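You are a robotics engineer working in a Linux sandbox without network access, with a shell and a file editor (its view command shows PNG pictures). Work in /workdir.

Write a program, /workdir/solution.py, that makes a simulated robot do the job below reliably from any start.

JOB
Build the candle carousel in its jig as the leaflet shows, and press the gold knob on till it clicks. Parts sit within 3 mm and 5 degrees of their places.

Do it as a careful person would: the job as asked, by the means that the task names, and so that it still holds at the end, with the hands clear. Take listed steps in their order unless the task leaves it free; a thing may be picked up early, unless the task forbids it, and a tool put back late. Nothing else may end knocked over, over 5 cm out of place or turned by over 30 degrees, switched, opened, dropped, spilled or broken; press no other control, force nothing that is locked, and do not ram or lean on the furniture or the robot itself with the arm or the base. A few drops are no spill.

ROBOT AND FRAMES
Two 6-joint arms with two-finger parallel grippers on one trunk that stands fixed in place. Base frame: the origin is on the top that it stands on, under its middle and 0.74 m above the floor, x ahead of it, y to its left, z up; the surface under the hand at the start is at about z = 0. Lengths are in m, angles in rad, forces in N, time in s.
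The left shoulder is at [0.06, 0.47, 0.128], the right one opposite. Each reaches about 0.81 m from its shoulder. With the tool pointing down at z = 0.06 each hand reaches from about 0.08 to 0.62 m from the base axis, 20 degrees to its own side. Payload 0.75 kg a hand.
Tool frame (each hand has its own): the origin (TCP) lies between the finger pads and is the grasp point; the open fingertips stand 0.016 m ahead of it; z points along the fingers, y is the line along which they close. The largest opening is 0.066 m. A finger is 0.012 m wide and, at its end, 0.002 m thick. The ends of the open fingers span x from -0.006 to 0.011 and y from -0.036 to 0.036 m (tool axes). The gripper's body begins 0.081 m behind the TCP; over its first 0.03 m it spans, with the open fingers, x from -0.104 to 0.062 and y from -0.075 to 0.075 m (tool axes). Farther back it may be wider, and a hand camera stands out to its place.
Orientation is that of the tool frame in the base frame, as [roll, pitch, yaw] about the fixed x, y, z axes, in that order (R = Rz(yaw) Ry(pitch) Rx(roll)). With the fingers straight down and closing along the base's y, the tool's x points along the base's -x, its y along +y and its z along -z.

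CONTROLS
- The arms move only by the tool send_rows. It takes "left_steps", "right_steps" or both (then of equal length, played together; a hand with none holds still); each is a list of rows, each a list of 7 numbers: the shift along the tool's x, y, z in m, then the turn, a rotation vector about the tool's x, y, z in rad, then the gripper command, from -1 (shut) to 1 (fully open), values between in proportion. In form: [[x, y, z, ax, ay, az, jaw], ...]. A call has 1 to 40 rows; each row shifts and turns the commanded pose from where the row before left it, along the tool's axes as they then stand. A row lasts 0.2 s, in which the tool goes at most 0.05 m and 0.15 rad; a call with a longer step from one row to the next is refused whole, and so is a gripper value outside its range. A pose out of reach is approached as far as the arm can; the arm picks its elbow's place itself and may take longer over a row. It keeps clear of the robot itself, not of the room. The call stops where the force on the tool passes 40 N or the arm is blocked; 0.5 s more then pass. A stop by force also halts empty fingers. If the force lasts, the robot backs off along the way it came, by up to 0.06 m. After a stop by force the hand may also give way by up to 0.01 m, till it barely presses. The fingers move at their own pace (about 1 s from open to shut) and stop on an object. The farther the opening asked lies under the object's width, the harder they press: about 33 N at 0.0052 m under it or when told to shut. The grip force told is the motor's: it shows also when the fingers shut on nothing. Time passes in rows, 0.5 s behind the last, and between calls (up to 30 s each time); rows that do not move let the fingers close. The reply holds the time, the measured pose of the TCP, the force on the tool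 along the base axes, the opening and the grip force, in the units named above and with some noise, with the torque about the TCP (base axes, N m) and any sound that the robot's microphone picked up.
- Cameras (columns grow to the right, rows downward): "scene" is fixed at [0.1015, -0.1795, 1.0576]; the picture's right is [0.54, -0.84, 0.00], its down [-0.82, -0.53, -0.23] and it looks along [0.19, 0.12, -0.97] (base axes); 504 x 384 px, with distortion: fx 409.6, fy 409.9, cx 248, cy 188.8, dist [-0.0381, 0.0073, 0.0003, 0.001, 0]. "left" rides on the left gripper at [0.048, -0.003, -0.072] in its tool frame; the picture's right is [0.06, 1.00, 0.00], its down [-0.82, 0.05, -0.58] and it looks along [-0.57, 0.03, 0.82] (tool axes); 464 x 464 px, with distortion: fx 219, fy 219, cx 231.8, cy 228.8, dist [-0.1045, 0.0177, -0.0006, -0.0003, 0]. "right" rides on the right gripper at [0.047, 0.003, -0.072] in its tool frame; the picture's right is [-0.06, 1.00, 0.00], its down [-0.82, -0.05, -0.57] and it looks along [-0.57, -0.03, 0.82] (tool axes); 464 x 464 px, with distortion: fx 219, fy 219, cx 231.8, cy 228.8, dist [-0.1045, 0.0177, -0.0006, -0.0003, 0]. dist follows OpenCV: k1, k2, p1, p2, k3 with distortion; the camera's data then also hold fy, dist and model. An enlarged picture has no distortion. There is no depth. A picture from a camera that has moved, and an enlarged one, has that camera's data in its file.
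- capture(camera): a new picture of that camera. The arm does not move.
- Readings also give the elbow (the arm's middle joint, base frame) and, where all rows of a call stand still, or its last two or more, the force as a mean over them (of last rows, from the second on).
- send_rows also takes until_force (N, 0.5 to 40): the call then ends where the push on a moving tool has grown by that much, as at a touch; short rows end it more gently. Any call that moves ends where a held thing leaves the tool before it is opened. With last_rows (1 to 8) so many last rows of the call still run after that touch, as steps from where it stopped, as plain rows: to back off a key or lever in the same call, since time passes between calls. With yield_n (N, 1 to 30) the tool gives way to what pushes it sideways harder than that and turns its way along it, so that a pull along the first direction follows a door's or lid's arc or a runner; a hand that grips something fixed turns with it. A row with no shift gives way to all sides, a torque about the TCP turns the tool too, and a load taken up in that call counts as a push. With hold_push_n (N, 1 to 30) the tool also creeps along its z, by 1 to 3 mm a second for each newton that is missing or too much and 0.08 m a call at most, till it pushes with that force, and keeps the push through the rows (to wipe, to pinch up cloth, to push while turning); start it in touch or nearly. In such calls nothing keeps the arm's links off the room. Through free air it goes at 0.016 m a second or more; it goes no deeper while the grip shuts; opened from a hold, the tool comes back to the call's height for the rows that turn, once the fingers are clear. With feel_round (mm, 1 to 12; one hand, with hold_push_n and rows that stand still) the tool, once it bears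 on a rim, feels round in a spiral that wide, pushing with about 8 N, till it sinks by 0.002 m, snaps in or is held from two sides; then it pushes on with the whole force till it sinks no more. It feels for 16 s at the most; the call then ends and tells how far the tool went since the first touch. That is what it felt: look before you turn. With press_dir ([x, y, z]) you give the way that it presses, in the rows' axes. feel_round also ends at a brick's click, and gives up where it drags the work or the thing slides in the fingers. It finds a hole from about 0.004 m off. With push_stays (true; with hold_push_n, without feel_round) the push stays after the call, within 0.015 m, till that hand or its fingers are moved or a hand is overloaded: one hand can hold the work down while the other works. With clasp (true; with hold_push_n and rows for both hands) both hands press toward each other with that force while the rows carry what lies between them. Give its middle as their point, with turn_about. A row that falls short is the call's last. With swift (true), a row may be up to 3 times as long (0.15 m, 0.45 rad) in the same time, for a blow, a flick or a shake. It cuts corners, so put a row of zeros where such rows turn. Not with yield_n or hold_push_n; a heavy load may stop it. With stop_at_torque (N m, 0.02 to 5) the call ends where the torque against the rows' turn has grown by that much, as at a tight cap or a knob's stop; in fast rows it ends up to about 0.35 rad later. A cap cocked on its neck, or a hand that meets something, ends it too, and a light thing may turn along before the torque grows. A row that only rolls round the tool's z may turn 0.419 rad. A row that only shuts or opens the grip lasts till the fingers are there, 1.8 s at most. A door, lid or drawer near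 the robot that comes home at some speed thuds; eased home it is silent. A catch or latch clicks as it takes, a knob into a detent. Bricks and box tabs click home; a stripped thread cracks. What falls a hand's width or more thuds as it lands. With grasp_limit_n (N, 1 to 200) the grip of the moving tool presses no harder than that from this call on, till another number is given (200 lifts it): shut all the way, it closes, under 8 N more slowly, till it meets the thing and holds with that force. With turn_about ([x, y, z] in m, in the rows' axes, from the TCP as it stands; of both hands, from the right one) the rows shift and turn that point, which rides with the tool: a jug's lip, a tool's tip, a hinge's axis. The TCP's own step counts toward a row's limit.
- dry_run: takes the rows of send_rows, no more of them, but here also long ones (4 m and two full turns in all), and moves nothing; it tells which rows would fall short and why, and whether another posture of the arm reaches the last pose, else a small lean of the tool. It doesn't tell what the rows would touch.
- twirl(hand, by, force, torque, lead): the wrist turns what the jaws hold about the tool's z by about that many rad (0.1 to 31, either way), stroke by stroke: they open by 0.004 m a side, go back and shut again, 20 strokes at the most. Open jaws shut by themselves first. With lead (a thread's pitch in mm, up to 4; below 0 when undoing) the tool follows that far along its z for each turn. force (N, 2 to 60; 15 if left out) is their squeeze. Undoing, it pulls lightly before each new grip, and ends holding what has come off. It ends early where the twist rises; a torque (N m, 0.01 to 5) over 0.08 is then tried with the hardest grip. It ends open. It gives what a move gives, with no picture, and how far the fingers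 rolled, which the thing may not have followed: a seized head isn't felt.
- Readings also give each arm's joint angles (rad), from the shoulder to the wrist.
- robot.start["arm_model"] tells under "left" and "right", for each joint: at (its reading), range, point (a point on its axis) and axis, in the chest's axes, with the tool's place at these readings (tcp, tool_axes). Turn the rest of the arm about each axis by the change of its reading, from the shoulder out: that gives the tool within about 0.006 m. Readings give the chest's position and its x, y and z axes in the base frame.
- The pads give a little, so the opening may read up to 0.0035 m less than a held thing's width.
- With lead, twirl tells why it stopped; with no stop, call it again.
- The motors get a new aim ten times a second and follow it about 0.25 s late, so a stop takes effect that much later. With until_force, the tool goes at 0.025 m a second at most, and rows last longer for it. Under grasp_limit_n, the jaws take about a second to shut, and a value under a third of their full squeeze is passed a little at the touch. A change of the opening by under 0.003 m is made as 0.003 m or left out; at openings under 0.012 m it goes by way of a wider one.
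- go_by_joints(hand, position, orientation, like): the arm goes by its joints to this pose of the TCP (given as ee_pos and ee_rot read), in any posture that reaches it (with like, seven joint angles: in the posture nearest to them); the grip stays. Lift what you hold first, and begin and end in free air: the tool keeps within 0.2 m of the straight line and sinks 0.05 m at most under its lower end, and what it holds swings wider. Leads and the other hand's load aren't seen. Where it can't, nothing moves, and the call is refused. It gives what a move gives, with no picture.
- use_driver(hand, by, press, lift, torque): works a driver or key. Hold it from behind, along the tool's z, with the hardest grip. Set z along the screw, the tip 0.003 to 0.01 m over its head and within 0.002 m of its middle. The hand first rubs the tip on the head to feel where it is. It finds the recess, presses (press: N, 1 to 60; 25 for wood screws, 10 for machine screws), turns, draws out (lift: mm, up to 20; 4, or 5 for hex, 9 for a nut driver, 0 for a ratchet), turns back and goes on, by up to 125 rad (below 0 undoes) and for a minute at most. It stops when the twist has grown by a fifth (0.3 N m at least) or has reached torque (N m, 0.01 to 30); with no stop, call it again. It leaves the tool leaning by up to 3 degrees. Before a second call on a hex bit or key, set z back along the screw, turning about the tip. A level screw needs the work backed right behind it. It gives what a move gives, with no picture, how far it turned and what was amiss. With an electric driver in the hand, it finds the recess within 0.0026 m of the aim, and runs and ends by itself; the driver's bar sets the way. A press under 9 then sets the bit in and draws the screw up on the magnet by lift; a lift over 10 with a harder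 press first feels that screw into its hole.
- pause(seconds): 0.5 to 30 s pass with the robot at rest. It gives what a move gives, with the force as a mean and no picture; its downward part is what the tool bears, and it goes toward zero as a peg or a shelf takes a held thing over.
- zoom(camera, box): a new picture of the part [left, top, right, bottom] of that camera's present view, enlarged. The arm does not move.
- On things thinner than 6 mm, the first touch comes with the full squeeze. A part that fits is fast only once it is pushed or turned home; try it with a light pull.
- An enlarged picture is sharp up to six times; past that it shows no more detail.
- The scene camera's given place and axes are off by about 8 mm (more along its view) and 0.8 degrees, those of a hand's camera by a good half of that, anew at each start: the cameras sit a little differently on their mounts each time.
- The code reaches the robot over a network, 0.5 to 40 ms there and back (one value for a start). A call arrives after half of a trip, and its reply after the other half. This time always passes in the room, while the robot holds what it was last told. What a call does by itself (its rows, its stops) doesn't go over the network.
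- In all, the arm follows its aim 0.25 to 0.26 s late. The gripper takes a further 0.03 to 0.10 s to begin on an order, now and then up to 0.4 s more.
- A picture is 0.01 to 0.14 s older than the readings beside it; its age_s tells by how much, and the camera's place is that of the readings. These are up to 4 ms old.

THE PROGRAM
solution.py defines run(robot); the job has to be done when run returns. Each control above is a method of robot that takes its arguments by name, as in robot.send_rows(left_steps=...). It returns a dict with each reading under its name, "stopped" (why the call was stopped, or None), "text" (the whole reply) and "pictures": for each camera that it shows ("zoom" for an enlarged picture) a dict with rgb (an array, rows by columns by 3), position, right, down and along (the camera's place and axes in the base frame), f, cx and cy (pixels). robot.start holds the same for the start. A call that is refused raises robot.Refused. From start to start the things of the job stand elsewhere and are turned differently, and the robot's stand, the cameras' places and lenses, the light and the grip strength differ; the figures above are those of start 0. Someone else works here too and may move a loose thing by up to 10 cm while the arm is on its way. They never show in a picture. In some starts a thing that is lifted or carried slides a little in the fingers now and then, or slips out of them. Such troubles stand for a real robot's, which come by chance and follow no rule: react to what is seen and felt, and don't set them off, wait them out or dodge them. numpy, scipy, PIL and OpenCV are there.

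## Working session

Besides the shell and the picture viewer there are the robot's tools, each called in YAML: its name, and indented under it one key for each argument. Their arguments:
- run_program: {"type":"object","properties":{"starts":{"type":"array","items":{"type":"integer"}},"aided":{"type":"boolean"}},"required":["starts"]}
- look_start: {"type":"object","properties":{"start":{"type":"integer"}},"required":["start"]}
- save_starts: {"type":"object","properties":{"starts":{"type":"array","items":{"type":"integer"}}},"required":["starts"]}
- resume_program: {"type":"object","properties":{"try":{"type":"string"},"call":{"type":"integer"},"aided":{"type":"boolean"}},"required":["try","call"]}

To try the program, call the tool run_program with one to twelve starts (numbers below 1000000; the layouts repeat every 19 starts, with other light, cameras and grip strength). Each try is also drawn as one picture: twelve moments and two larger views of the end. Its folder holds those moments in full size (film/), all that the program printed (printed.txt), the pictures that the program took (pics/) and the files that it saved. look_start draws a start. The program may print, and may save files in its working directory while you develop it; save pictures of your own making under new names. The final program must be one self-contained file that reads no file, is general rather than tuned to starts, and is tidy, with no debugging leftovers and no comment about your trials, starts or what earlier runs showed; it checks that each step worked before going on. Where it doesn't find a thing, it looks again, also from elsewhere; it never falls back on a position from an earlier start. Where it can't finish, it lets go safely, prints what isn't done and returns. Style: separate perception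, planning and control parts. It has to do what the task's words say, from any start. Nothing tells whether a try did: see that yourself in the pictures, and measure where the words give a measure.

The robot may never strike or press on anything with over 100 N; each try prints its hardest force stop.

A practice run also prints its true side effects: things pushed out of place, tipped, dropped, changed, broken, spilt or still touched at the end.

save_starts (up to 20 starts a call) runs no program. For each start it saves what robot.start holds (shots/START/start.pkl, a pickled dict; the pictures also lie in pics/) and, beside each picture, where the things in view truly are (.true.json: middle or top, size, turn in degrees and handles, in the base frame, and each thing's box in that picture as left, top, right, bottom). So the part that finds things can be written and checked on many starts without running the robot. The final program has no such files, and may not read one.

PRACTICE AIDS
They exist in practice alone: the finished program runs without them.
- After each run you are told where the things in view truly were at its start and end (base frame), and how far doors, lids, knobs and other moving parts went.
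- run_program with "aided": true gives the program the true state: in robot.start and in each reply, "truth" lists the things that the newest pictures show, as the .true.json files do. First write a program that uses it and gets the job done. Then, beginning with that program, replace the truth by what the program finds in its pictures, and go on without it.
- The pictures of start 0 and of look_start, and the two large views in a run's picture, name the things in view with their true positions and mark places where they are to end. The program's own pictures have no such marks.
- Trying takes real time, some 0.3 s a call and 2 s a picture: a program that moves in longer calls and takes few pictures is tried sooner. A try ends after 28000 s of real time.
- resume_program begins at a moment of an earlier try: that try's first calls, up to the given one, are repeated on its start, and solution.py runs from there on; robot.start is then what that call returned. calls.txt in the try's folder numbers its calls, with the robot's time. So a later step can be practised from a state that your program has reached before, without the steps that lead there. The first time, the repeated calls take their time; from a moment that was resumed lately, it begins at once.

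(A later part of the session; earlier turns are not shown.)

View /workdir/out/sheet0.png

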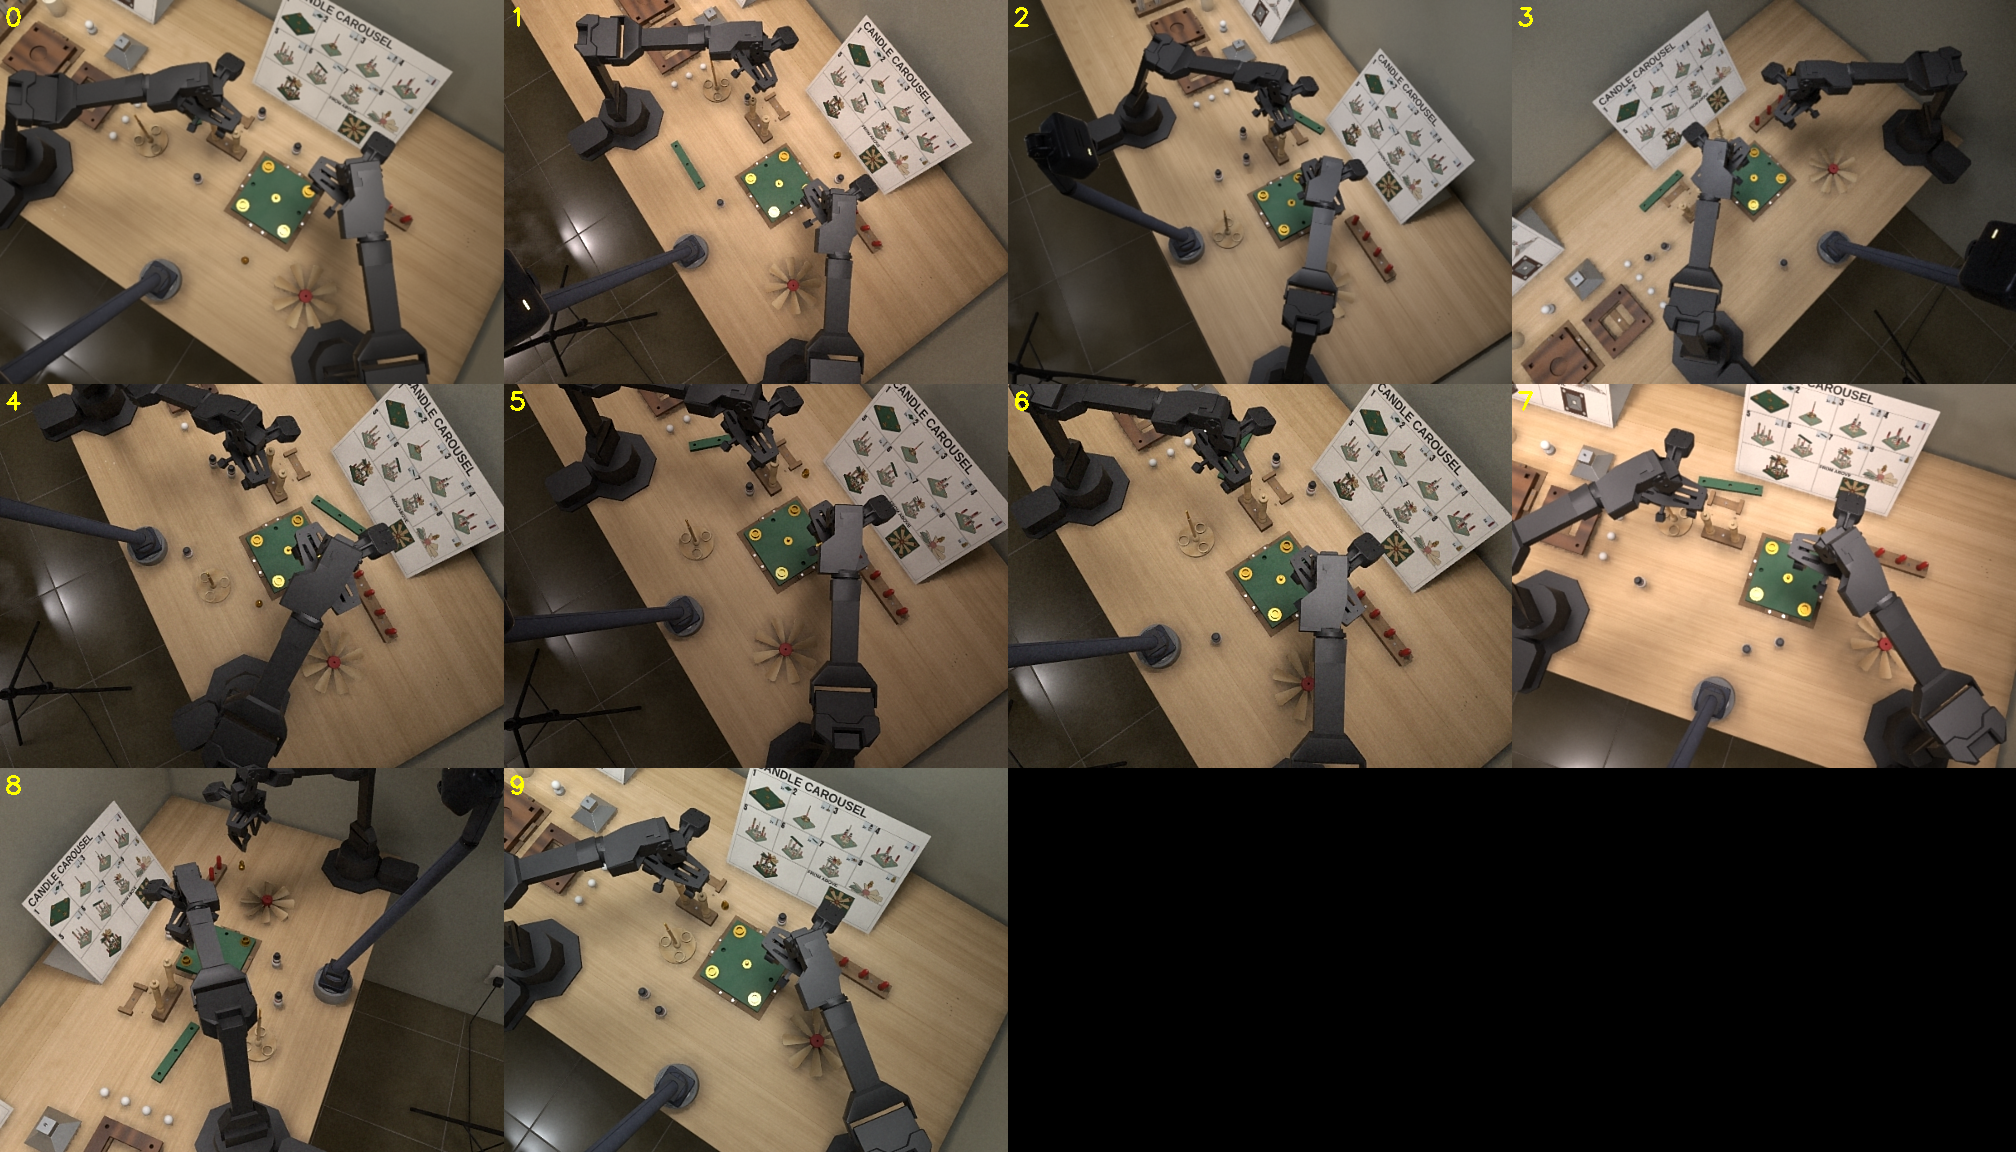

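View /workdir/out/sheet1.png

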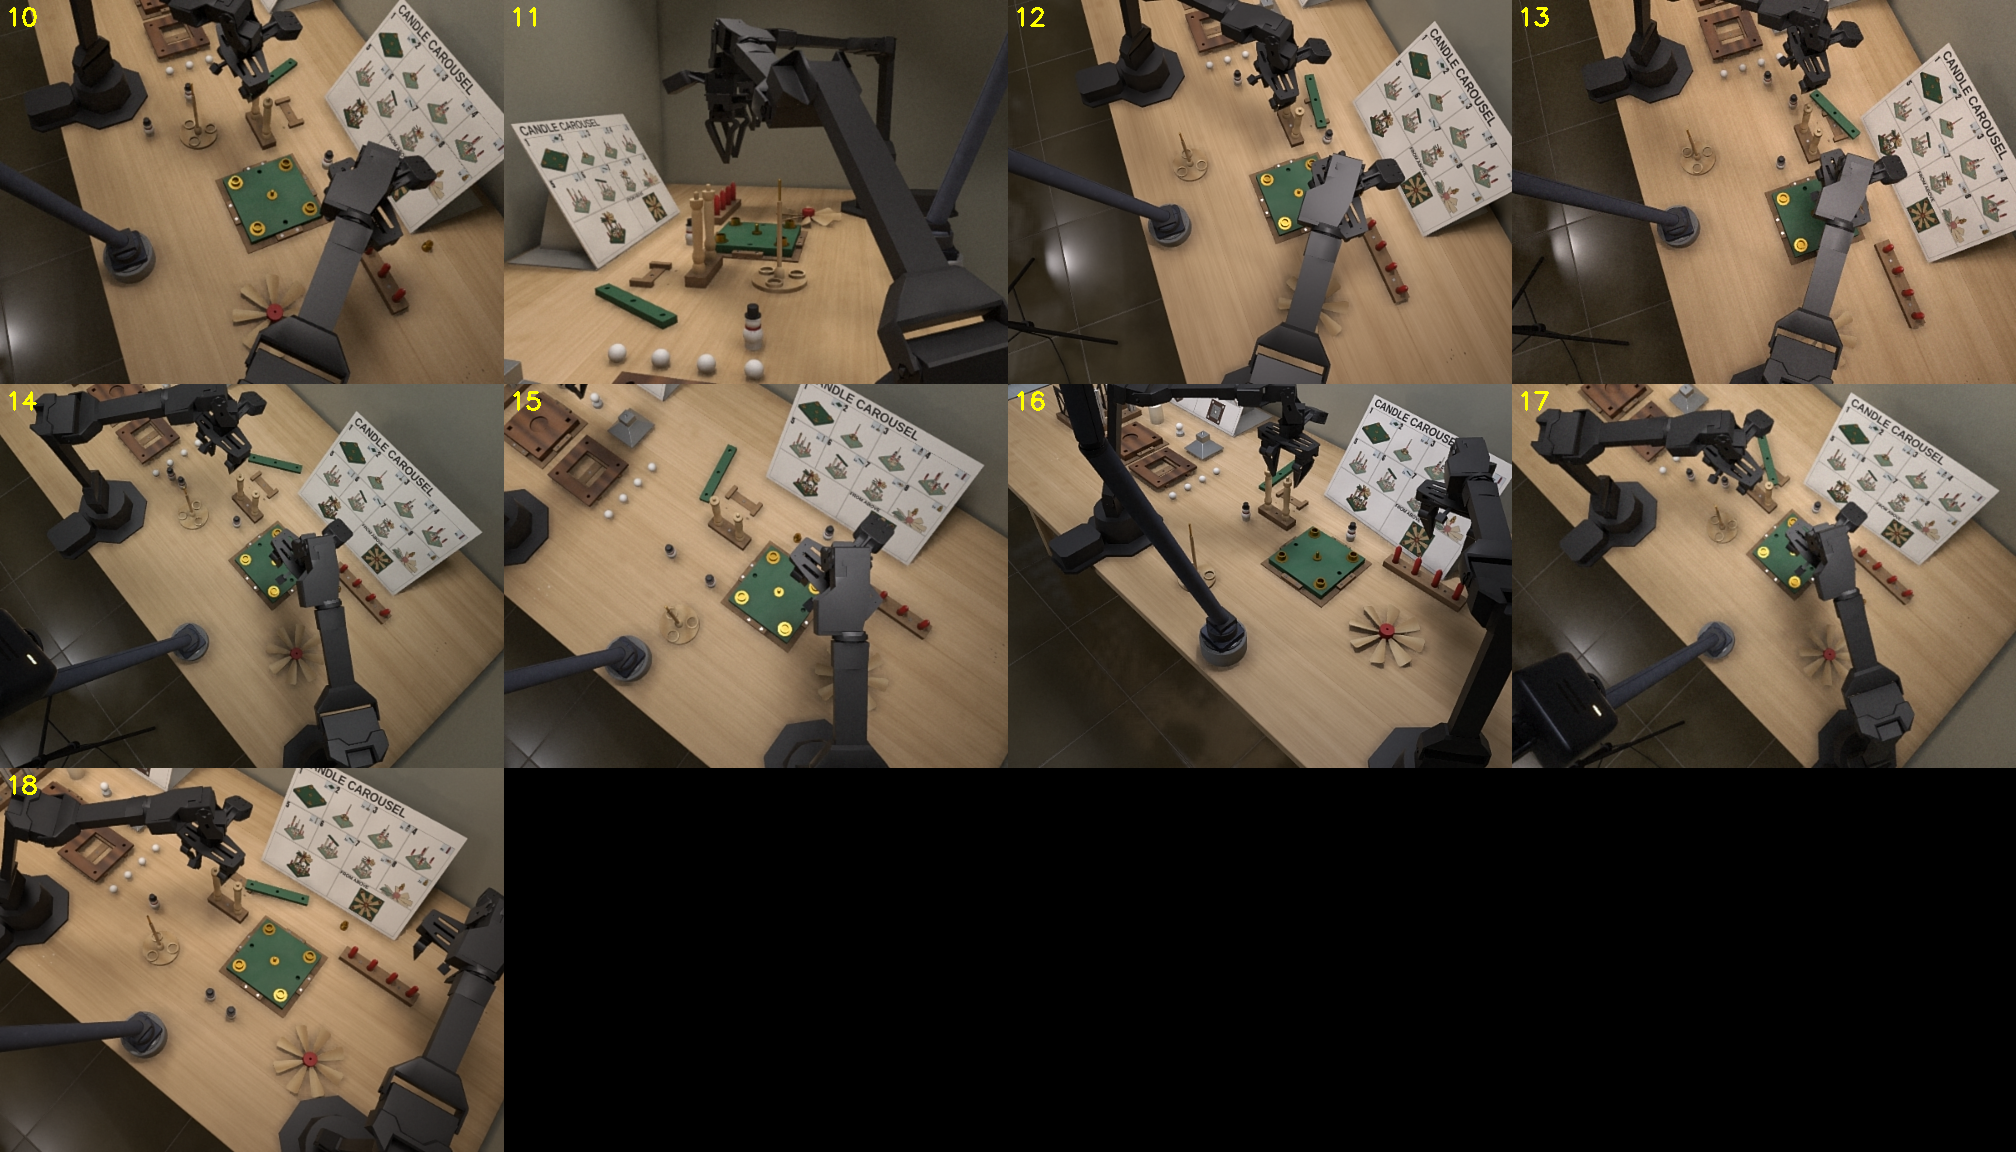

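View /workdir/runs/003_start0/film.png

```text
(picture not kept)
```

```bash
cd /workdir; cat > dev/mont.py <<'E'
import sys,cv2,numpy as np
# usage: mont.py out cols scale files...
out,cols,sc=sys.argv[1],int(sys.argv[2]),float(sys.argv[3])
ims=[cv2.imread(f) for f in sys.argv[4:]]
ims=[cv2.resize(i,None,fx=sc,fy=sc,interpolation=cv2.INTER_AREA if sc<1 else cv2.INTER_CUBIC) for i in ims]
for i,f in zip(ims,sys.argv[4:]): cv2.putText(i,f.split('/')[-1][:-4],(3,14),0,0.45,(0,255,255),1)
H=max(i.shape[0] for i in ims);W=max(i.shape[1] for i in ims)
ims=[np.pad(i,((0,H-i.shape[0]),(0,W-i.shape[1]),(0,0))) for i in ims]
while len(ims)%cols: ims.append(ims[0]*0)
cv2.imwrite(out,np.vstack([np.hstack(ims[r:r+cols]) for r in range(0,len(ims),cols)]))
E
python3 dev/mont.py out/m.png 4 1 runs/003_start0/pics/00[1-8]*.png
```

```text
(no output)
```

View /workdir/out/m.png

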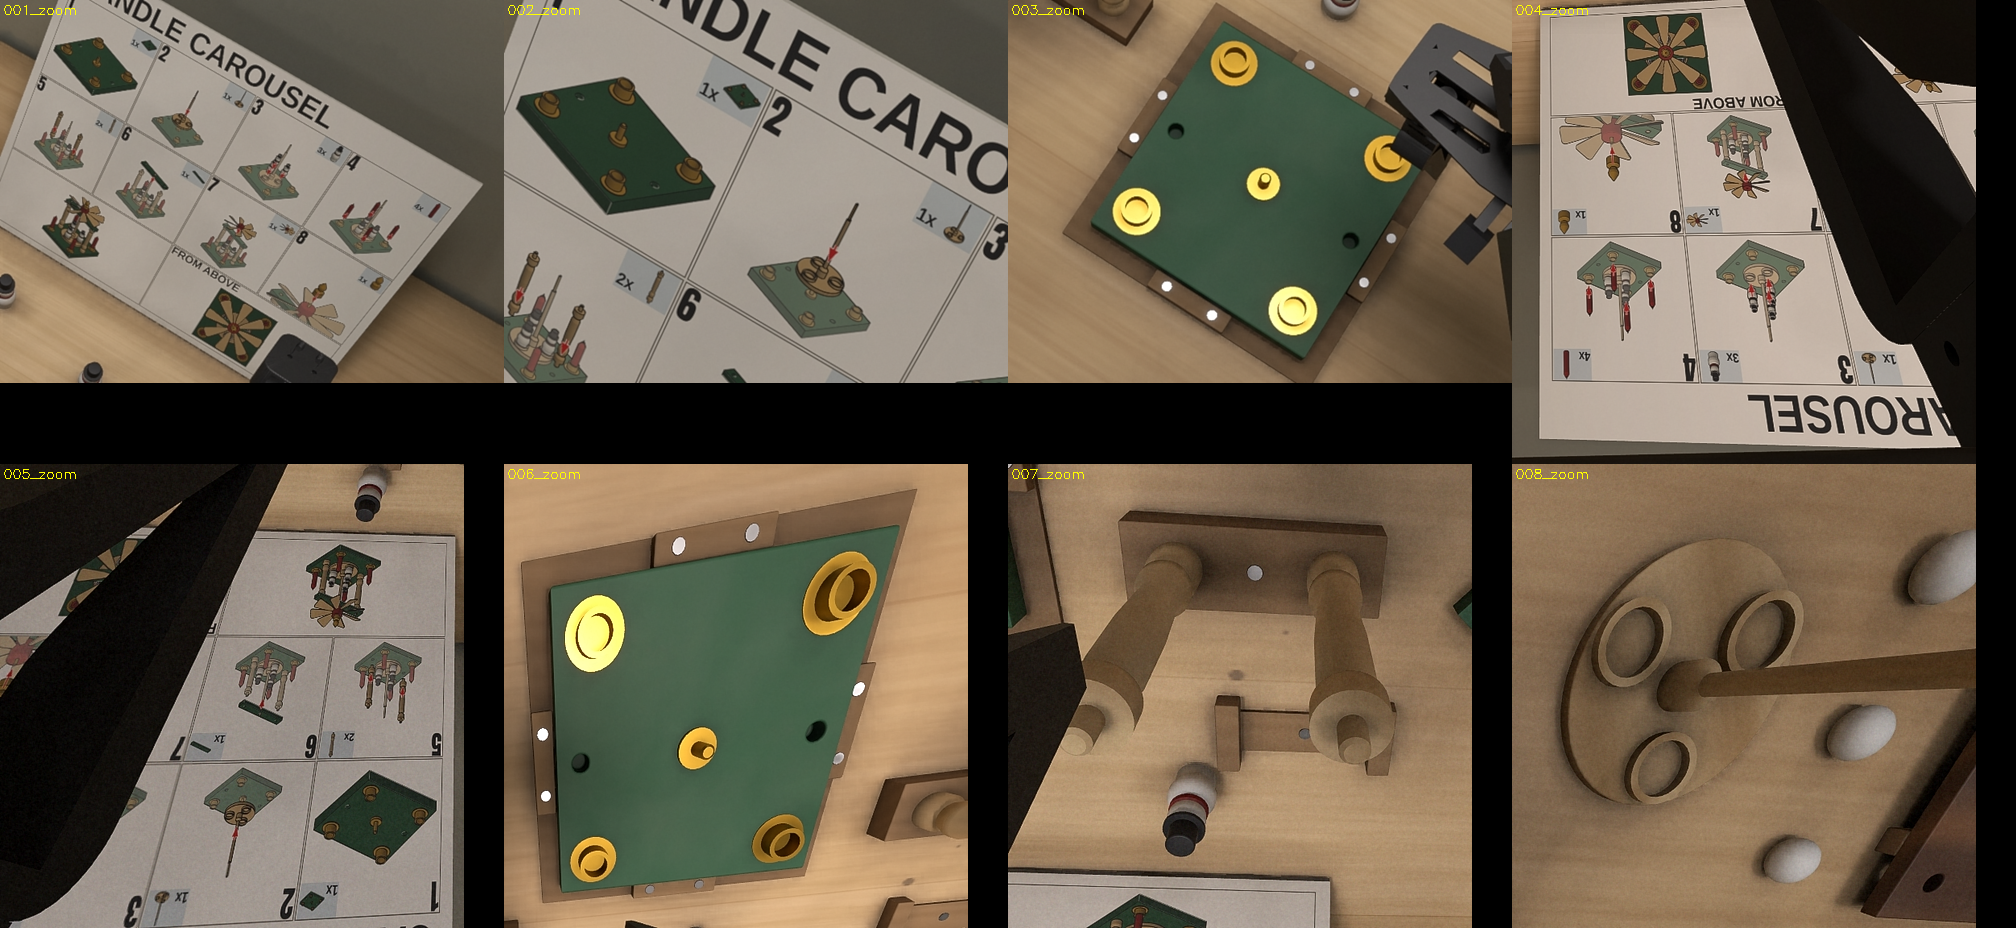

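```bash
cd /workdir; cat > solution.py <<'E'
import numpy as np
def proj(p,X):
    d=np.array(X)-p['position']; z=d@p['along']
    x,y=d@p['right']/z,d@p['down']/z
    k=p['dist']; r2=x*x+y*y; s=1+k[0]*r2+k[1]*r2*r2
    return p['f']*x*s+p['cx'],p['fy']*y*s+p['cy'],z
def run(robot):
    sc=robot.start['pictures']['scene']
    print(robot.start['truth'])
    if sc['position'][2]<0.5:
        for t in robot.start['truth']:
            u,v,z=proj(sc,t['centre'])
            if 0<u<504 and 0<v<384 and 'ball' not in t['name'] and 'leaf' not in t['name']:
                h=max(32,max(t['size'])/z*sc['f']*0.55)
                print(t['name'])
                try: robot.zoom(camera='scene',box=[int(u-h*1.31),int(v-h),int(u+h*1.31),int(v+h)])
                except Exception as e: print(e)
    else:
        for u,v in [(310,32),(352,45),(390,62),(428,82),(298,62),(335,78),(372,95),(412,117),(298,97),(367,137)]:
            u=min(max(u,42),462); v=max(v,32)
            robot.zoom(camera='scene',box=[u-42,v-32,u+42,v+32])
E
```

```text
(no output)
```

run_program:
  starts: [11,18]
  aided: true

```text
start 11: the program ran to its end; ended at 1 s after 13 calls; force stops 0; side effects: none; picture: runs/004_start11/film.png
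truly, at the start (base frame, m): spindle turntable middle [0.252, 0.064, 0.089], turned -67.0 degrees; snowman figure middle [0.254, 0.272, 0.028], turned -9.0 degrees; snowman figure middle [0.467, -0.1, 0.028], turned -96.0 degrees; taper candle middle [0.46, -0.272, 0.038], turned -90.0 degrees; taper candle middle [0.46, -0.327, 0.038], turned -90.0 degrees; taper candle middle [0.46, -0.382, 0.038], turned -90.0 degrees; taper candle middle [0.46, -0.437, 0.038], turned -90.0 degrees; turned pillar middle [0.385, 0.093, 0.082], turned -90.0 degrees; turned pillar middle [0.385, 0.027, 0.082], turned -90.0 degrees; bridge bar middle [0.452, 0.202, 0.006], turned 151.0 degrees; fan wheel middle [0.24, -0.344, 0.013], turned -1.0 degrees; spindle knob middle [0.474, -0.167, 0.018], turned 110.0 degrees; carousel base middle [0.33, -0.13, 0.024], turned -90.0 degrees; ball knob middle [0.352, 0.335, 0.01], turned 0.0 degrees; carousel leaflet middle [0.679, -0.13, 0.133], turned -90.0 degrees; ball knob middle [0.296, 0.335, 0.01], turned 0.0 degrees
truly, at the end (base frame, m): spindle turntable middle [0.252, 0.064, 0.089], turned -67.0 degrees; snowman figure middle [0.254, 0.272, 0.028], turned -9.0 degrees; snowman figure middle [0.467, -0.1, 0.028], turned -96.0 degrees; taper candle middle [0.46, -0.272, 0.038], turned -90.0 degrees; taper candle middle [0.46, -0.327, 0.038], turned -90.0 degrees; taper candle middle [0.46, -0.382, 0.038], turned -90.0 degrees; taper candle middle [0.46, -0.437, 0.038], turned -90.0 degrees; turned pillar middle [0.385, 0.093, 0.082], turned -90.0 degrees; turned pillar middle [0.385, 0.027, 0.082], turned -90.0 degrees; bridge bar middle [0.452, 0.202, 0.006], turned 151.0 degrees; fan wheel middle [0.24, -0.344, 0.013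], turned -1.0 degrees; spindle knob middle [0.474, -0.167, 0.018], turned 110.0 degrees; carousel base middle [0.33, -0.13, 0.024], turned -90.0 degrees; ball knob middle [0.352, 0.335, 0.01], turned 0.0 degrees; carousel leaflet middle [0.679, -0.13, 0.133], turned -90.0 degrees; ball knob middle [0.296, 0.335, 0.01], turned 0.0 degrees
[{'name': 'spindle turntable', 'centre': [0.252, 0.064, 0.089], 'size': [0.094, 0.094, 0.177], 'yaw': -67.0, 'tilt': 0, 'foot_top_z': [0.0, 0.177]}, {'name': 'snowman figure', 'centre': [0.254, 0.272, 0.028], 'size': [0.025, 0.025, 0.056], 'yaw': -9.0, 'tilt': 0, 'foot_top_z': [0.0, 0.056]}, {'name': 'snowman figure', 'centre': [0.467, -0.1, 0.028], 'size': [0.025, 0.025, 0.056], 'yaw': -96.0, 'tilt': 0, 'foot_top_z': [0.0, 0.056]}, {'name': 'taper candle', 'centre': [0.46, -0.272, 0.038], 'size': [0.015, 0.015, 0.066], 'yaw': -90.0, 'tilt': 0, 'foot_top_z': [0.005, 0.071]}, {'name': 'taper candle', 'centre': [0.46, -0.327, 0.038], 'size': [0.015, 0.015, 0.066], 'yaw': -90.0, 'tilt': 0, 'foot_top_z': [0.005, 0.071]}, {'name': 'taper candle', 'centre': [0.46, -0.382, 0.038], 'size': [0.015, 0.015, 0.066], 'yaw': -90.0, 'tilt': 0, 'foot_top_z': [0.005, 0.071]}, {'name': 'taper candle', 'centre': [0.46, -0.437, 0.038], 'size': [0.015, 0.015, 0.066], 'yaw': -90.0, 'tilt': 0, 'foot_top_z': [0.005, 0.071]}, {'name': 'turned pillar', 'centre': [0.385, 0.093, 0.082], 'size': [0.022, 0.022, 0.151], 'yaw': -90.0, 'tilt': 0, 'foot_top_z': [0.006, 0.157]}, {'name': 'turned pillar', 'centre': [0.385, 0.027, 0.082], 'size': [0.022, 0.022, 0.151], 'yaw': -90.0, 'tilt': 0, 'foot_top_z': [0.006, 0.157]}, {'name': 'bridge bar', 'centre': [0.452, 0.202, 0.006], 'size': [0.172, 0.026, 0.012], 'yaw': 151.0, 'tilt': 0, 'foot_top_z': [0.0, 0.012]}, {'name': 'fan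 wheel', 'centre': [0.24, -0.344, 0.013], 'size': [0.164, 0.164, 0.026], 'yaw': -1.0, 'tilt': 0, 'foot_top_z': [0.0, 0.026]}, {'name': 'spindle knob', 'centre': [0.474, -0.167, 0.018], 'size': [0.02, 0.02, 0.036], 'yaw': 110.0, 'tilt': 0, 'foot_top_z': [0.0, 0.036]}, {'name': 'carousel base', 'centre': [0.33, -0.13, 0.024], 'size': [0.17, 0.17, 0.04], 'yaw': -90.0, 'tilt': 0, 'foot_top_z': [0.004, 0.044]}, {'name': 'ball knob', 'centre': [0.352, 0.335, 0.01], 'size': [0.022, 0.022, 0.02], 'yaw': 0.0, 'tilt': 0, 'foot_top_z': [0.0, 0.02]}, {'name': 'carousel leaflet', 'centre': [0.679, -0.13, 0.133], 'size': [0.42, 0.193, 0.265], 'yaw': -90.0, 'tilt': 0, 'foot_top_z': [0.0, 0.265]}, {'name': 'ball knob', 'centre': [0.296, 0.335, 0.01], 'size': [0.022, 0.022, 0.02], 'yaw': 0.0, 'tilt': 0, 'foot_top_z': [0.0, 0.02]}]
spindle turntable
snowman figure
snowman figure
taper candle
taper candle
taper candle
taper candle
turned pillar
turned pillar
bridge bar
fan wheel
spindle knob
carousel base

start 18: the program ran to its end; ended at 0 s after 10 calls; force stops 0; side effects: none; picture: runs/004_start18/film.png
truly, at the start (base frame, m): spindle turntable middle [0.19, 0.122, 0.089], turned -90.0 degrees; snowman figure middle [0.162, -0.126, 0.028], turned -138.0 degrees; snowman figure middle [0.272, 0.214, 0.028], turned 151.0 degrees; snowman figure middle [0.167, -0.06, 0.028], turned 91.0 degrees; taper candle middle [0.46, -0.272, 0.038], turned -90.0 degrees; taper candle middle [0.46, -0.327, 0.038], turned -90.0 degrees; taper candle middle [0.46, -0.382, 0.038], turned -90.0 degrees; taper candle middle [0.46, -0.437, 0.038], turned -90.0 degrees; turned pillar middle [0.385, 0.093, 0.082], turned -90.0 degrees; turned pillar middle [0.385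, 0.027, 0.082], turned -90.0 degrees; bridge bar middle [0.498, -0.019, 0.013], turned 113.0 degrees; fan wheel middle [0.186, -0.333, 0.013], turned -176.0 degrees; spindle knob middle [0.526, -0.214, 0.018], turned 91.0 degrees; carousel base middle [0.33, -0.13, 0.024], turned -90.0 degrees; ball knob middle [0.352, 0.335, 0.01], turned 0.0 degrees; ball knob middle [0.296, 0.335, 0.01], turned 0.0 degrees
truly, at the end (base frame, m): spindle turntable middle [0.19, 0.122, 0.089], turned -90.0 degrees; snowman figure middle [0.162, -0.126, 0.028], turned -138.0 degrees; snowman figure middle [0.272, 0.214, 0.028], turned 151.0 degrees; snowman figure middle [0.167, -0.06, 0.028], turned 91.0 degrees; taper candle middle [0.46, -0.272, 0.038], turned -90.0 degrees; taper candle middle [0.46, -0.327, 0.038], turned -90.0 degrees; taper candle middle [0.46, -0.382, 0.038], turned -90.0 degrees; taper candle middle [0.46, -0.437, 0.038], turned -90.0 degrees; turned pillar middle [0.385, 0.093, 0.082], turned -90.0 degrees; turned pillar middle [0.385, 0.027, 0.082], turned -90.0 degrees; bridge bar middle [0.498, -0.019, 0.013], turned 113.0 degrees; fan wheel middle [0.186, -0.333, 0.013], turned -176.0 degrees; spindle knob middle [0.526, -0.214, 0.018], turned 91.0 degrees; carousel base middle [0.33, -0.13, 0.024], turned -90.0 degrees; ball knob middle [0.352, 0.335, 0.01], turned 0.0 degrees; ball knob middle [0.296, 0.335, 0.01], turned 0.0 degrees
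[{'name': 'spindle turntable', 'centre': [0.19, 0.122, 0.089], 'size': [0.094, 0.094, 0.177], 'yaw': -90.0, 'tilt': 0, 'foot_top_z': [0.0, 0.177]}, {'name': 'snowman figure', 'centre': [0.162, -0.126, 0.028], 'size': [0.025, 0.025, 0.056], 'yaw': -138.0, 'tilt': 0, 'foot_top_z': [0.0, 0.056]}, {'name': 'snowman figure', 'centre': [0.272, 0.214, 0.028], 'size': [0.025, 0.025, 0.056], 'yaw': 151.0, 'tilt': 0, 'foot_top_z': [0.0, 0.056]}, {'name': 'snowman figure', 'centre': [0.167, -0.06, 0.028], 'size': [0.025, 0.025, 0.056], 'yaw': 91.0, 'tilt': 0, 'foot_top_z': [0.0, 0.056]}, {'name': 'taper candle', 'centre': [0.46, -0.272, 0.038], 'size': [0.015, 0.015, 0.066], 'yaw': -90.0, 'tilt': 0, 'foot_top_z': [0.005, 0.071]}, {'name': 'taper candle', 'centre': [0.46, -0.327, 0.038], 'size': [0.015, 0.015, 0.066], 'yaw': -90.0, 'tilt': 0, 'foot_top_z': [0.005, 0.071]}, {'name': 'taper candle', 'centre': [0.46, -0.382, 0.038], 'size': [0.015, 0.015, 0.066], 'yaw': -90.0, 'tilt': 0, 'foot_top_z': [0.005, 0.071]}, {'name': 'taper candle', 'centre': [0.46, -0.437, 0.038], 'size': [0.015, 0.015, 0.066], 'yaw': -90.0, 'tilt': 0, 'foot_top_z': [0.005, 0.071]}, {'name': 'turned pillar', 'centre': [0.385, 0.093, 0.082], 'size': [0.022, 0.022, 0.151], 'yaw': -90.0, 'tilt': 0, 'foot_top_z': [0.006, 0.157]}, {'name': 'turned pillar', 'centre': [0.385, 0.027, 0.082], 'size': [0.022, 0.022, 0.151], 'yaw': -90.0, 'tilt': 0, 'foot_top_z': [0.006, 0.157]}, {'name': 'bridge bar', 'centre': [0.498, -0.019, 0.013], 'size': [0.172, 0.026, 0.012], 'yaw': 113.0, 'tilt': 5, 'foot_top_z': [0.0, 0.026]}, {'name': 'fan wheel', 'centre': [0.186, -0.333, 0.013], 'size': [0.164, 0.164, 0.026], 'yaw': -176.0, 'tilt': 0, 'foot_top_z': [0.0, 0.026]}, {'name': 'spindle knob', 'centre': [0.526, -0.214, 0.018], 'size':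 [0.02, 0.02, 0.036], 'yaw': 91.0, 'tilt': 0, 'foot_top_z': [0.0, 0.036]}, {'name': 'carousel base', 'centre': [0.33, -0.13, 0.024], 'size': [0.17, 0.17, 0.04], 'yaw': -90.0, 'tilt': 0, 'foot_top_z': [0.004, 0.044]}, {'name': 'ball knob', 'centre': [0.352, 0.335, 0.01], 'size': [0.022, 0.022, 0.02], 'yaw': 0.0, 'tilt': 0, 'foot_top_z': [0.0, 0.02]}, {'name': 'ball knob', 'centre': [0.296, 0.335, 0.01], 'size': [0.022, 0.022, 0.02], 'yaw': 0.0, 'tilt': 0, 'foot_top_z': [0.0, 0.02]}]
```

```bash
cd /workdir; P=runs/004_start11/pics; python3 dev/mont.py out/m.png 4 1 $P/001*.png $P/002*.png $P/004*.png $P/008*.png $P/010*.png $P/011*.png $P/013*.png $P/012*.png;  python3 dev/mont.py out/m2.png 4 1 runs/004_start18/pics/*zoom.png
```

```text
(no output)
```

View /workdir/out/m.png

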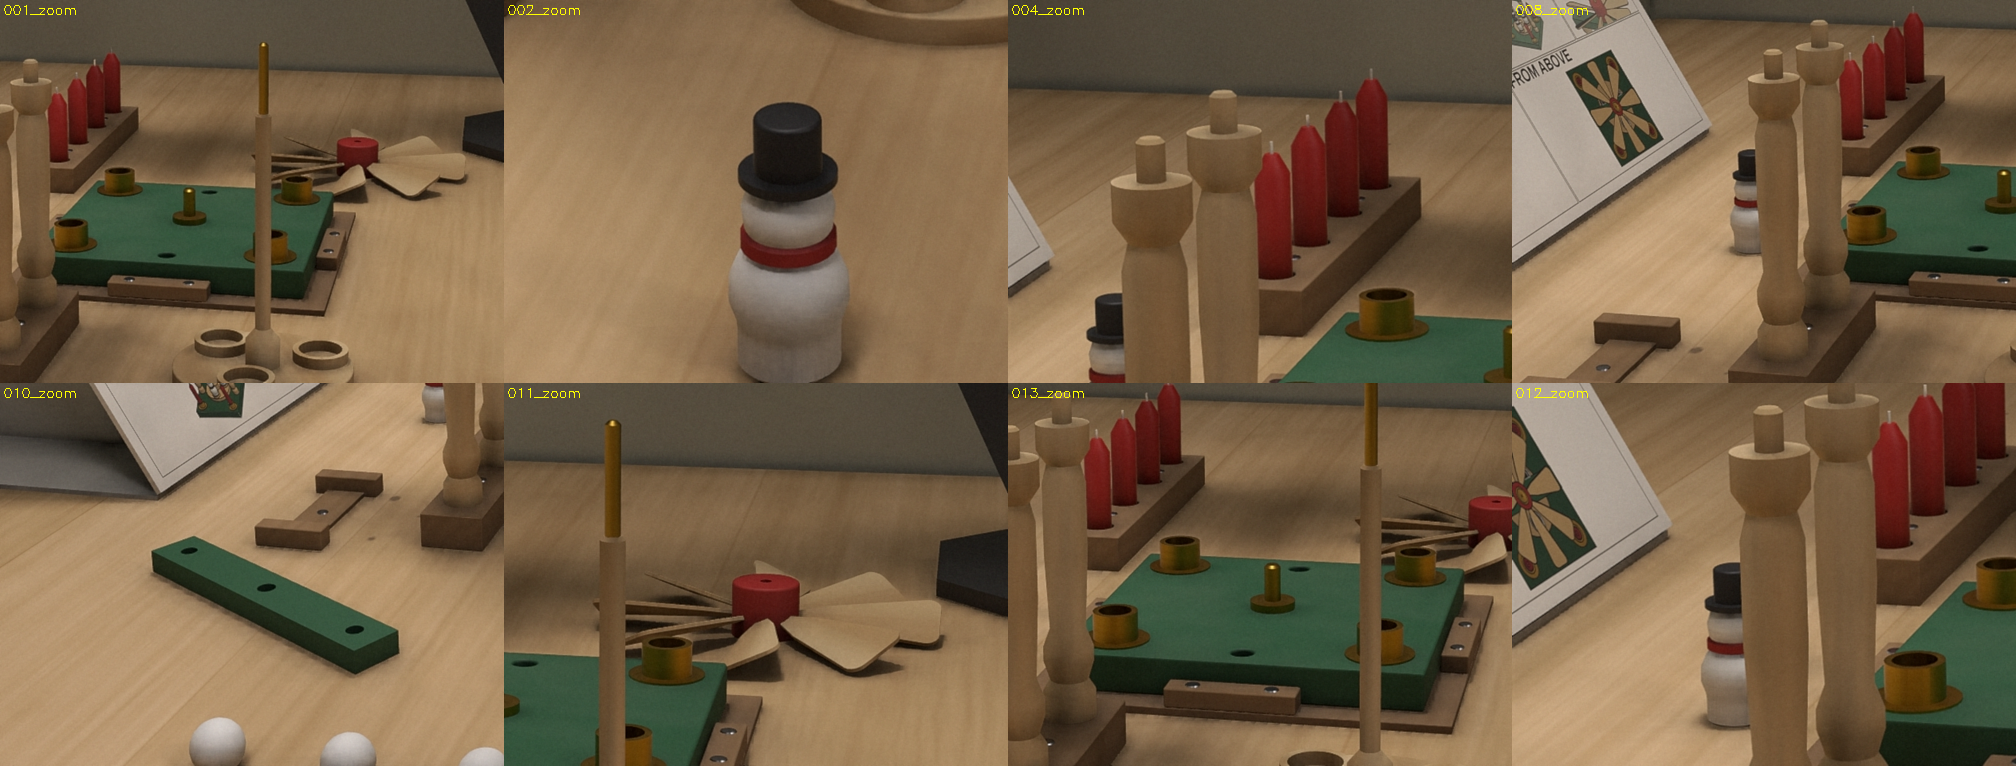

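View /workdir/out/m2.png

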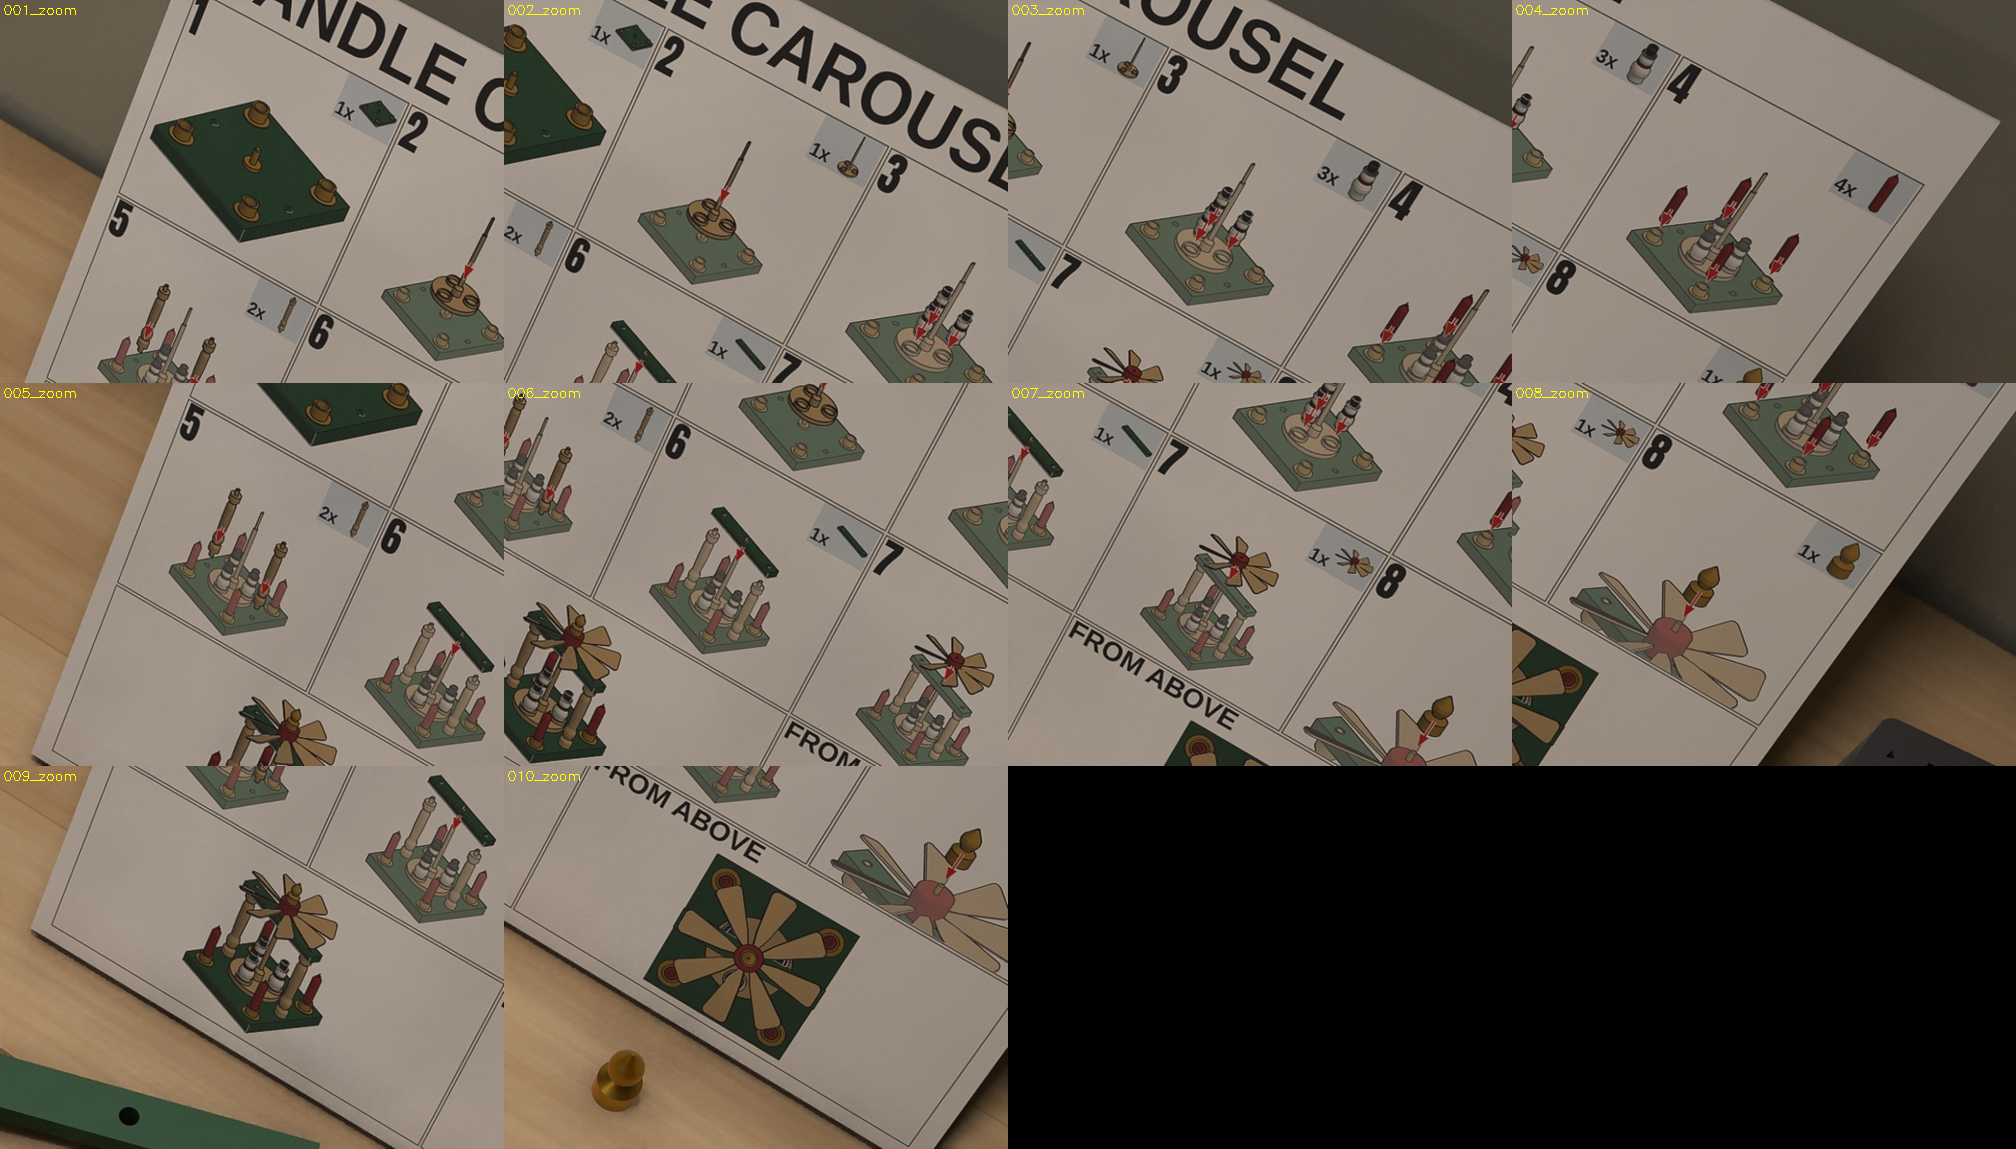

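```bash
cd /workdir; cat > solution.py <<'E'
import numpy as np, time, os, pickle
from scipy.spatial.transform import Rotation as Ro
def run(robot):
    print(os.getcwd(), os.listdir('.'), [a for a in dir(robot) if not a.startswith('_')])
    s=robot.start
    p0=np.array(s['left_ee_pos']); 
    def go(rows,**k):
        t=time.time()
        r=robot.send_rows(left_steps=rows,**k)
        print(np.round(np.sum(np.array(rows)[:,:6],0),4), 't',r['t'],'d',np.round((np.array(r['left_ee_pos'])-p0)*1000,1),r['left_ee_rot'],r['left_joint angles'],r['left_ft_force'],list(r.get('pictures',{})),round(time.time()-t,2))
        return r
    r=go([[0,0,0,0,0,0,1]])
    print(r['text']); print(r.keys())
    r=go([[0,0,0,0,0,0,1]])
    r=go([[0,0,-0.02,0,0,0,1]]*2)
    r=go([[0,0,0,0,0,0,1]])
    r=robot.pause(seconds=3); print(r['text'])
    for ax in range(3):
        for sg in (1,-1):
            for i in range(6):
                row=[0,0,0,0,0,0,1]; row[ax]=0.0015*sg
                go([row])
    r=robot.dry_run(left_steps=[[0,0,0.1,0,0,0,1],[-0.6,0,0,0,0,0,1]]); print(r)
    t=time.time(); r=robot.capture(camera='left'); print(r.keys(), r['text'], time.time()-t)
    t=time.time(); r=robot.zoom(camera='left',box=[100,100,300,300]); print(r.keys(), r['text'], time.time()-t)
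E
```

```text
(no output)
```

run_program:
  starts: [18]

```text
start 18: the program ran to its end; ended at 33 s after 44 calls; force stops 0; side effects: none; picture: runs/005_start18/film.png
truly, at the start (base frame, m): spindle turntable middle [0.19, 0.122, 0.089], turned -90.0 degrees; snowman figure middle [0.162, -0.126, 0.028], turned -138.0 degrees; snowman figure middle [0.272, 0.214, 0.028], turned 151.0 degrees; snowman figure middle [0.167, -0.06, 0.028], turned 91.0 degrees; taper candle middle [0.46, -0.272, 0.038], turned -90.0 degrees; taper candle middle [0.46, -0.327, 0.038], turned -90.0 degrees; taper candle middle [0.46, -0.382, 0.038], turned -90.0 degrees; taper candle middle [0.46, -0.437, 0.038], turned -90.0 degrees; turned pillar middle [0.385, 0.093, 0.082], turned -90.0 degrees; turned pillar middle [0.385, 0.027, 0.082], turned -90.0 degrees; bridge bar middle [0.498, -0.019, 0.013], turned 113.0 degrees; fan wheel middle [0.186, -0.333, 0.013], turned -176.0 degrees; spindle knob middle [0.526, -0.214, 0.018], turned 91.0 degrees; carousel base middle [0.33, -0.13, 0.024], turned -90.0 degrees; ball knob middle [0.352, 0.335, 0.01], turned 0.0 degrees; ball knob middle [0.296, 0.335, 0.01], turned 0.0 degrees
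truly, at the end (base frame, m): spindle turntable middle [0.19, 0.122, 0.089], turned -90.0 degrees; snowman figure middle [0.162, -0.126, 0.028], turned -138.0 degrees; snowman figure middle [0.272, 0.214, 0.028], turned 151.0 degrees; snowman figure middle [0.167, -0.06, 0.028], turned 91.0 degrees; taper candle middle [0.46, -0.272, 0.038], turned -90.0 degrees; taper candle middle [0.46, -0.327, 0.038], turned -90.0 degrees; taper candle middle [0.46, -0.382, 0.038], turned -90.0 degrees; taper candle middle [0.46, -0.437, 0.038], turned -90.0 degrees; turned pillar middle [0.385, 0.093, 0.082], turned -90.0 degrees; turned pillar middle [0.385, 0.027, 0.082], turned -90.0 degrees; bridge bar middle [0.498, -0.019, 0.013], turned 113.0 degrees; fan wheel middle [0.186, -0.333, 0.013], turned -176.0 degrees; spindle knob middle [0.526, -0.214, 0.018], turned 91.0 degrees; carousel base middle [0.33, -0.13, 0.024], turned -90.0 degrees; ball knob middle [0.352, 0.335, 0.01], turned 0.0 degrees; ball knob middle [0.296, 0.335, 0.01], turned 0.0 degrees
2.3] [3.131, -0.005, 3.137] [0.951, 0.604, 0.0, 0.569, 0.0, 1.981, 0.946] [1.1, -0.6, 3.4] [] 0.35
[0.     0.     0.0015 0.     0.     0.    ] t 25.9 d [ 0.9  0.1 37.3] [3.126, -0.011, 3.136] [0.953, 0.602, 0.0, 0.588, 0.0, 1.969, 0.948] [3.1, -4.2, 3.7] [] 0.32
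[0.     0.     0.0015 0.     0.     0.    ] t 26.6 d [ 0.9 -0.4 33.2] [3.121, -0.014, 3.136] [0.953, 0.602, 0.0, 0.604, 0.0, 1.96, 0.948] [5.3, -5.6, 3.9] [] 0.26
[0.     0.     0.0015 0.     0.     0.    ] t 27.4 d [ 1.4 -0.9 32.3] [3.122, -0.012, 3.137] [0.953, 0.602, 0.0, 0.607, 0.0, 1.955, 0.948] [3.8, -6.8, 2.6] [] 0.29
[0.     0.     0.0015 0.     0.     0.    ] t 28.1 d [ 1.4 -1.3 28.2] [3.119, -0.016, 3.136] [0.953, 0.6, 0.0, 0.623, 0.0, 1.946, 0.948] [5.6, -7.3, 3.9] [] 0.55
[0.     0.     0.0015 0.     0.     0.    ] t 28.8 d [ 1.8 -1.7 24.9] [3.117, -0.018, 3.136] [0.953, 0.6, 0.0, 0.635, 0.0, 1.936, 0.948] [5.0, -8.5, 3.8] [] 0.29
[ 0.      0.     -0.0015  0.      0.      0.    ] t 29.5 d [ 1.7 -1.7 25. ] [3.117, -0.018, 3.136] [0.953, 0.6, 0.0, 0.637, 0.0, 1.936, 0.948] [4.7, -6.1, 2.5] [] 0.29
[ 0.      0.     -0.0015  0.      0.      0.    ] t 30.3 d [ 1.3 -1.  30.5] [3.121, -0.014, 3.137] [0.953, 0.6, 0.0, 0.616, 0.0, 1.95, 0.948] [-2.6, 3.0, -3.0] [] 0.3
[ 0.      0.     -0.0015  0.      0.      0.    ] t 31.0 d [ 1.3 -0.9 30.7] [3.121, -0.014, 3.137] [0.953, 0.6, 0.0, 0.616, 0.0, 1.95, 0.948] [-0.6, -0.4, -0.8] [] 0.28
[ 0.      0.     -0.0015  0.      0.      0.    ] t 31.7 d [ 0.7 -0.2 34.1] [3.122, -0.012, 3.137] [0.953, 0.6, 0.0, 0.604, 0.0, 1.96, 0.948] [-2.3, 3.5, -3.9] [] 0.52
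[ 0.      0.     -0.0015  0.      0.      0.    ] t 32.5 d [ 0.4  0.2 38.2] [3.128, -0.009, 3.136] [0.953, 0.602, 0.0, 0.588, 0.0, 1.97, 0.948] [-4.0, 5.1, -3.9] [] 0.39
[ 0.      0.     -0.0015  0.      0.      0.    ] t 33.2 d [ 0.   0.5 41.2] [3.129, -0.007, 3.136] [0.953, 0.602, 0.0, 0.576, 0.0, 1.979, 0.948] [-4.6, 6.8, -3.5] [] 0.53
{'stopped': None, 'text': 'left hand would fall short: row 2 (row 2: the arm is stretched; short by 0.496 m and 0.0 rad; no clear posture reaches the last pose from here)', 'left hand would fall short': 'row 2 (row 2: the arm is stretched; short by 0.496 m and 0.0 rad; no clear posture reaches the last pose from here)', 'pictures': {}}
dict_keys(['stopped', 'text', 'taken', 'pictures']) taken 0.4816253185272217
dict_keys(['stopped', 'text', '2.17 times; it has an f, cx and cy of its own', 'pictures']) 2.17 times; it has an f, cx and cy of its own 0.42560863494873047
```

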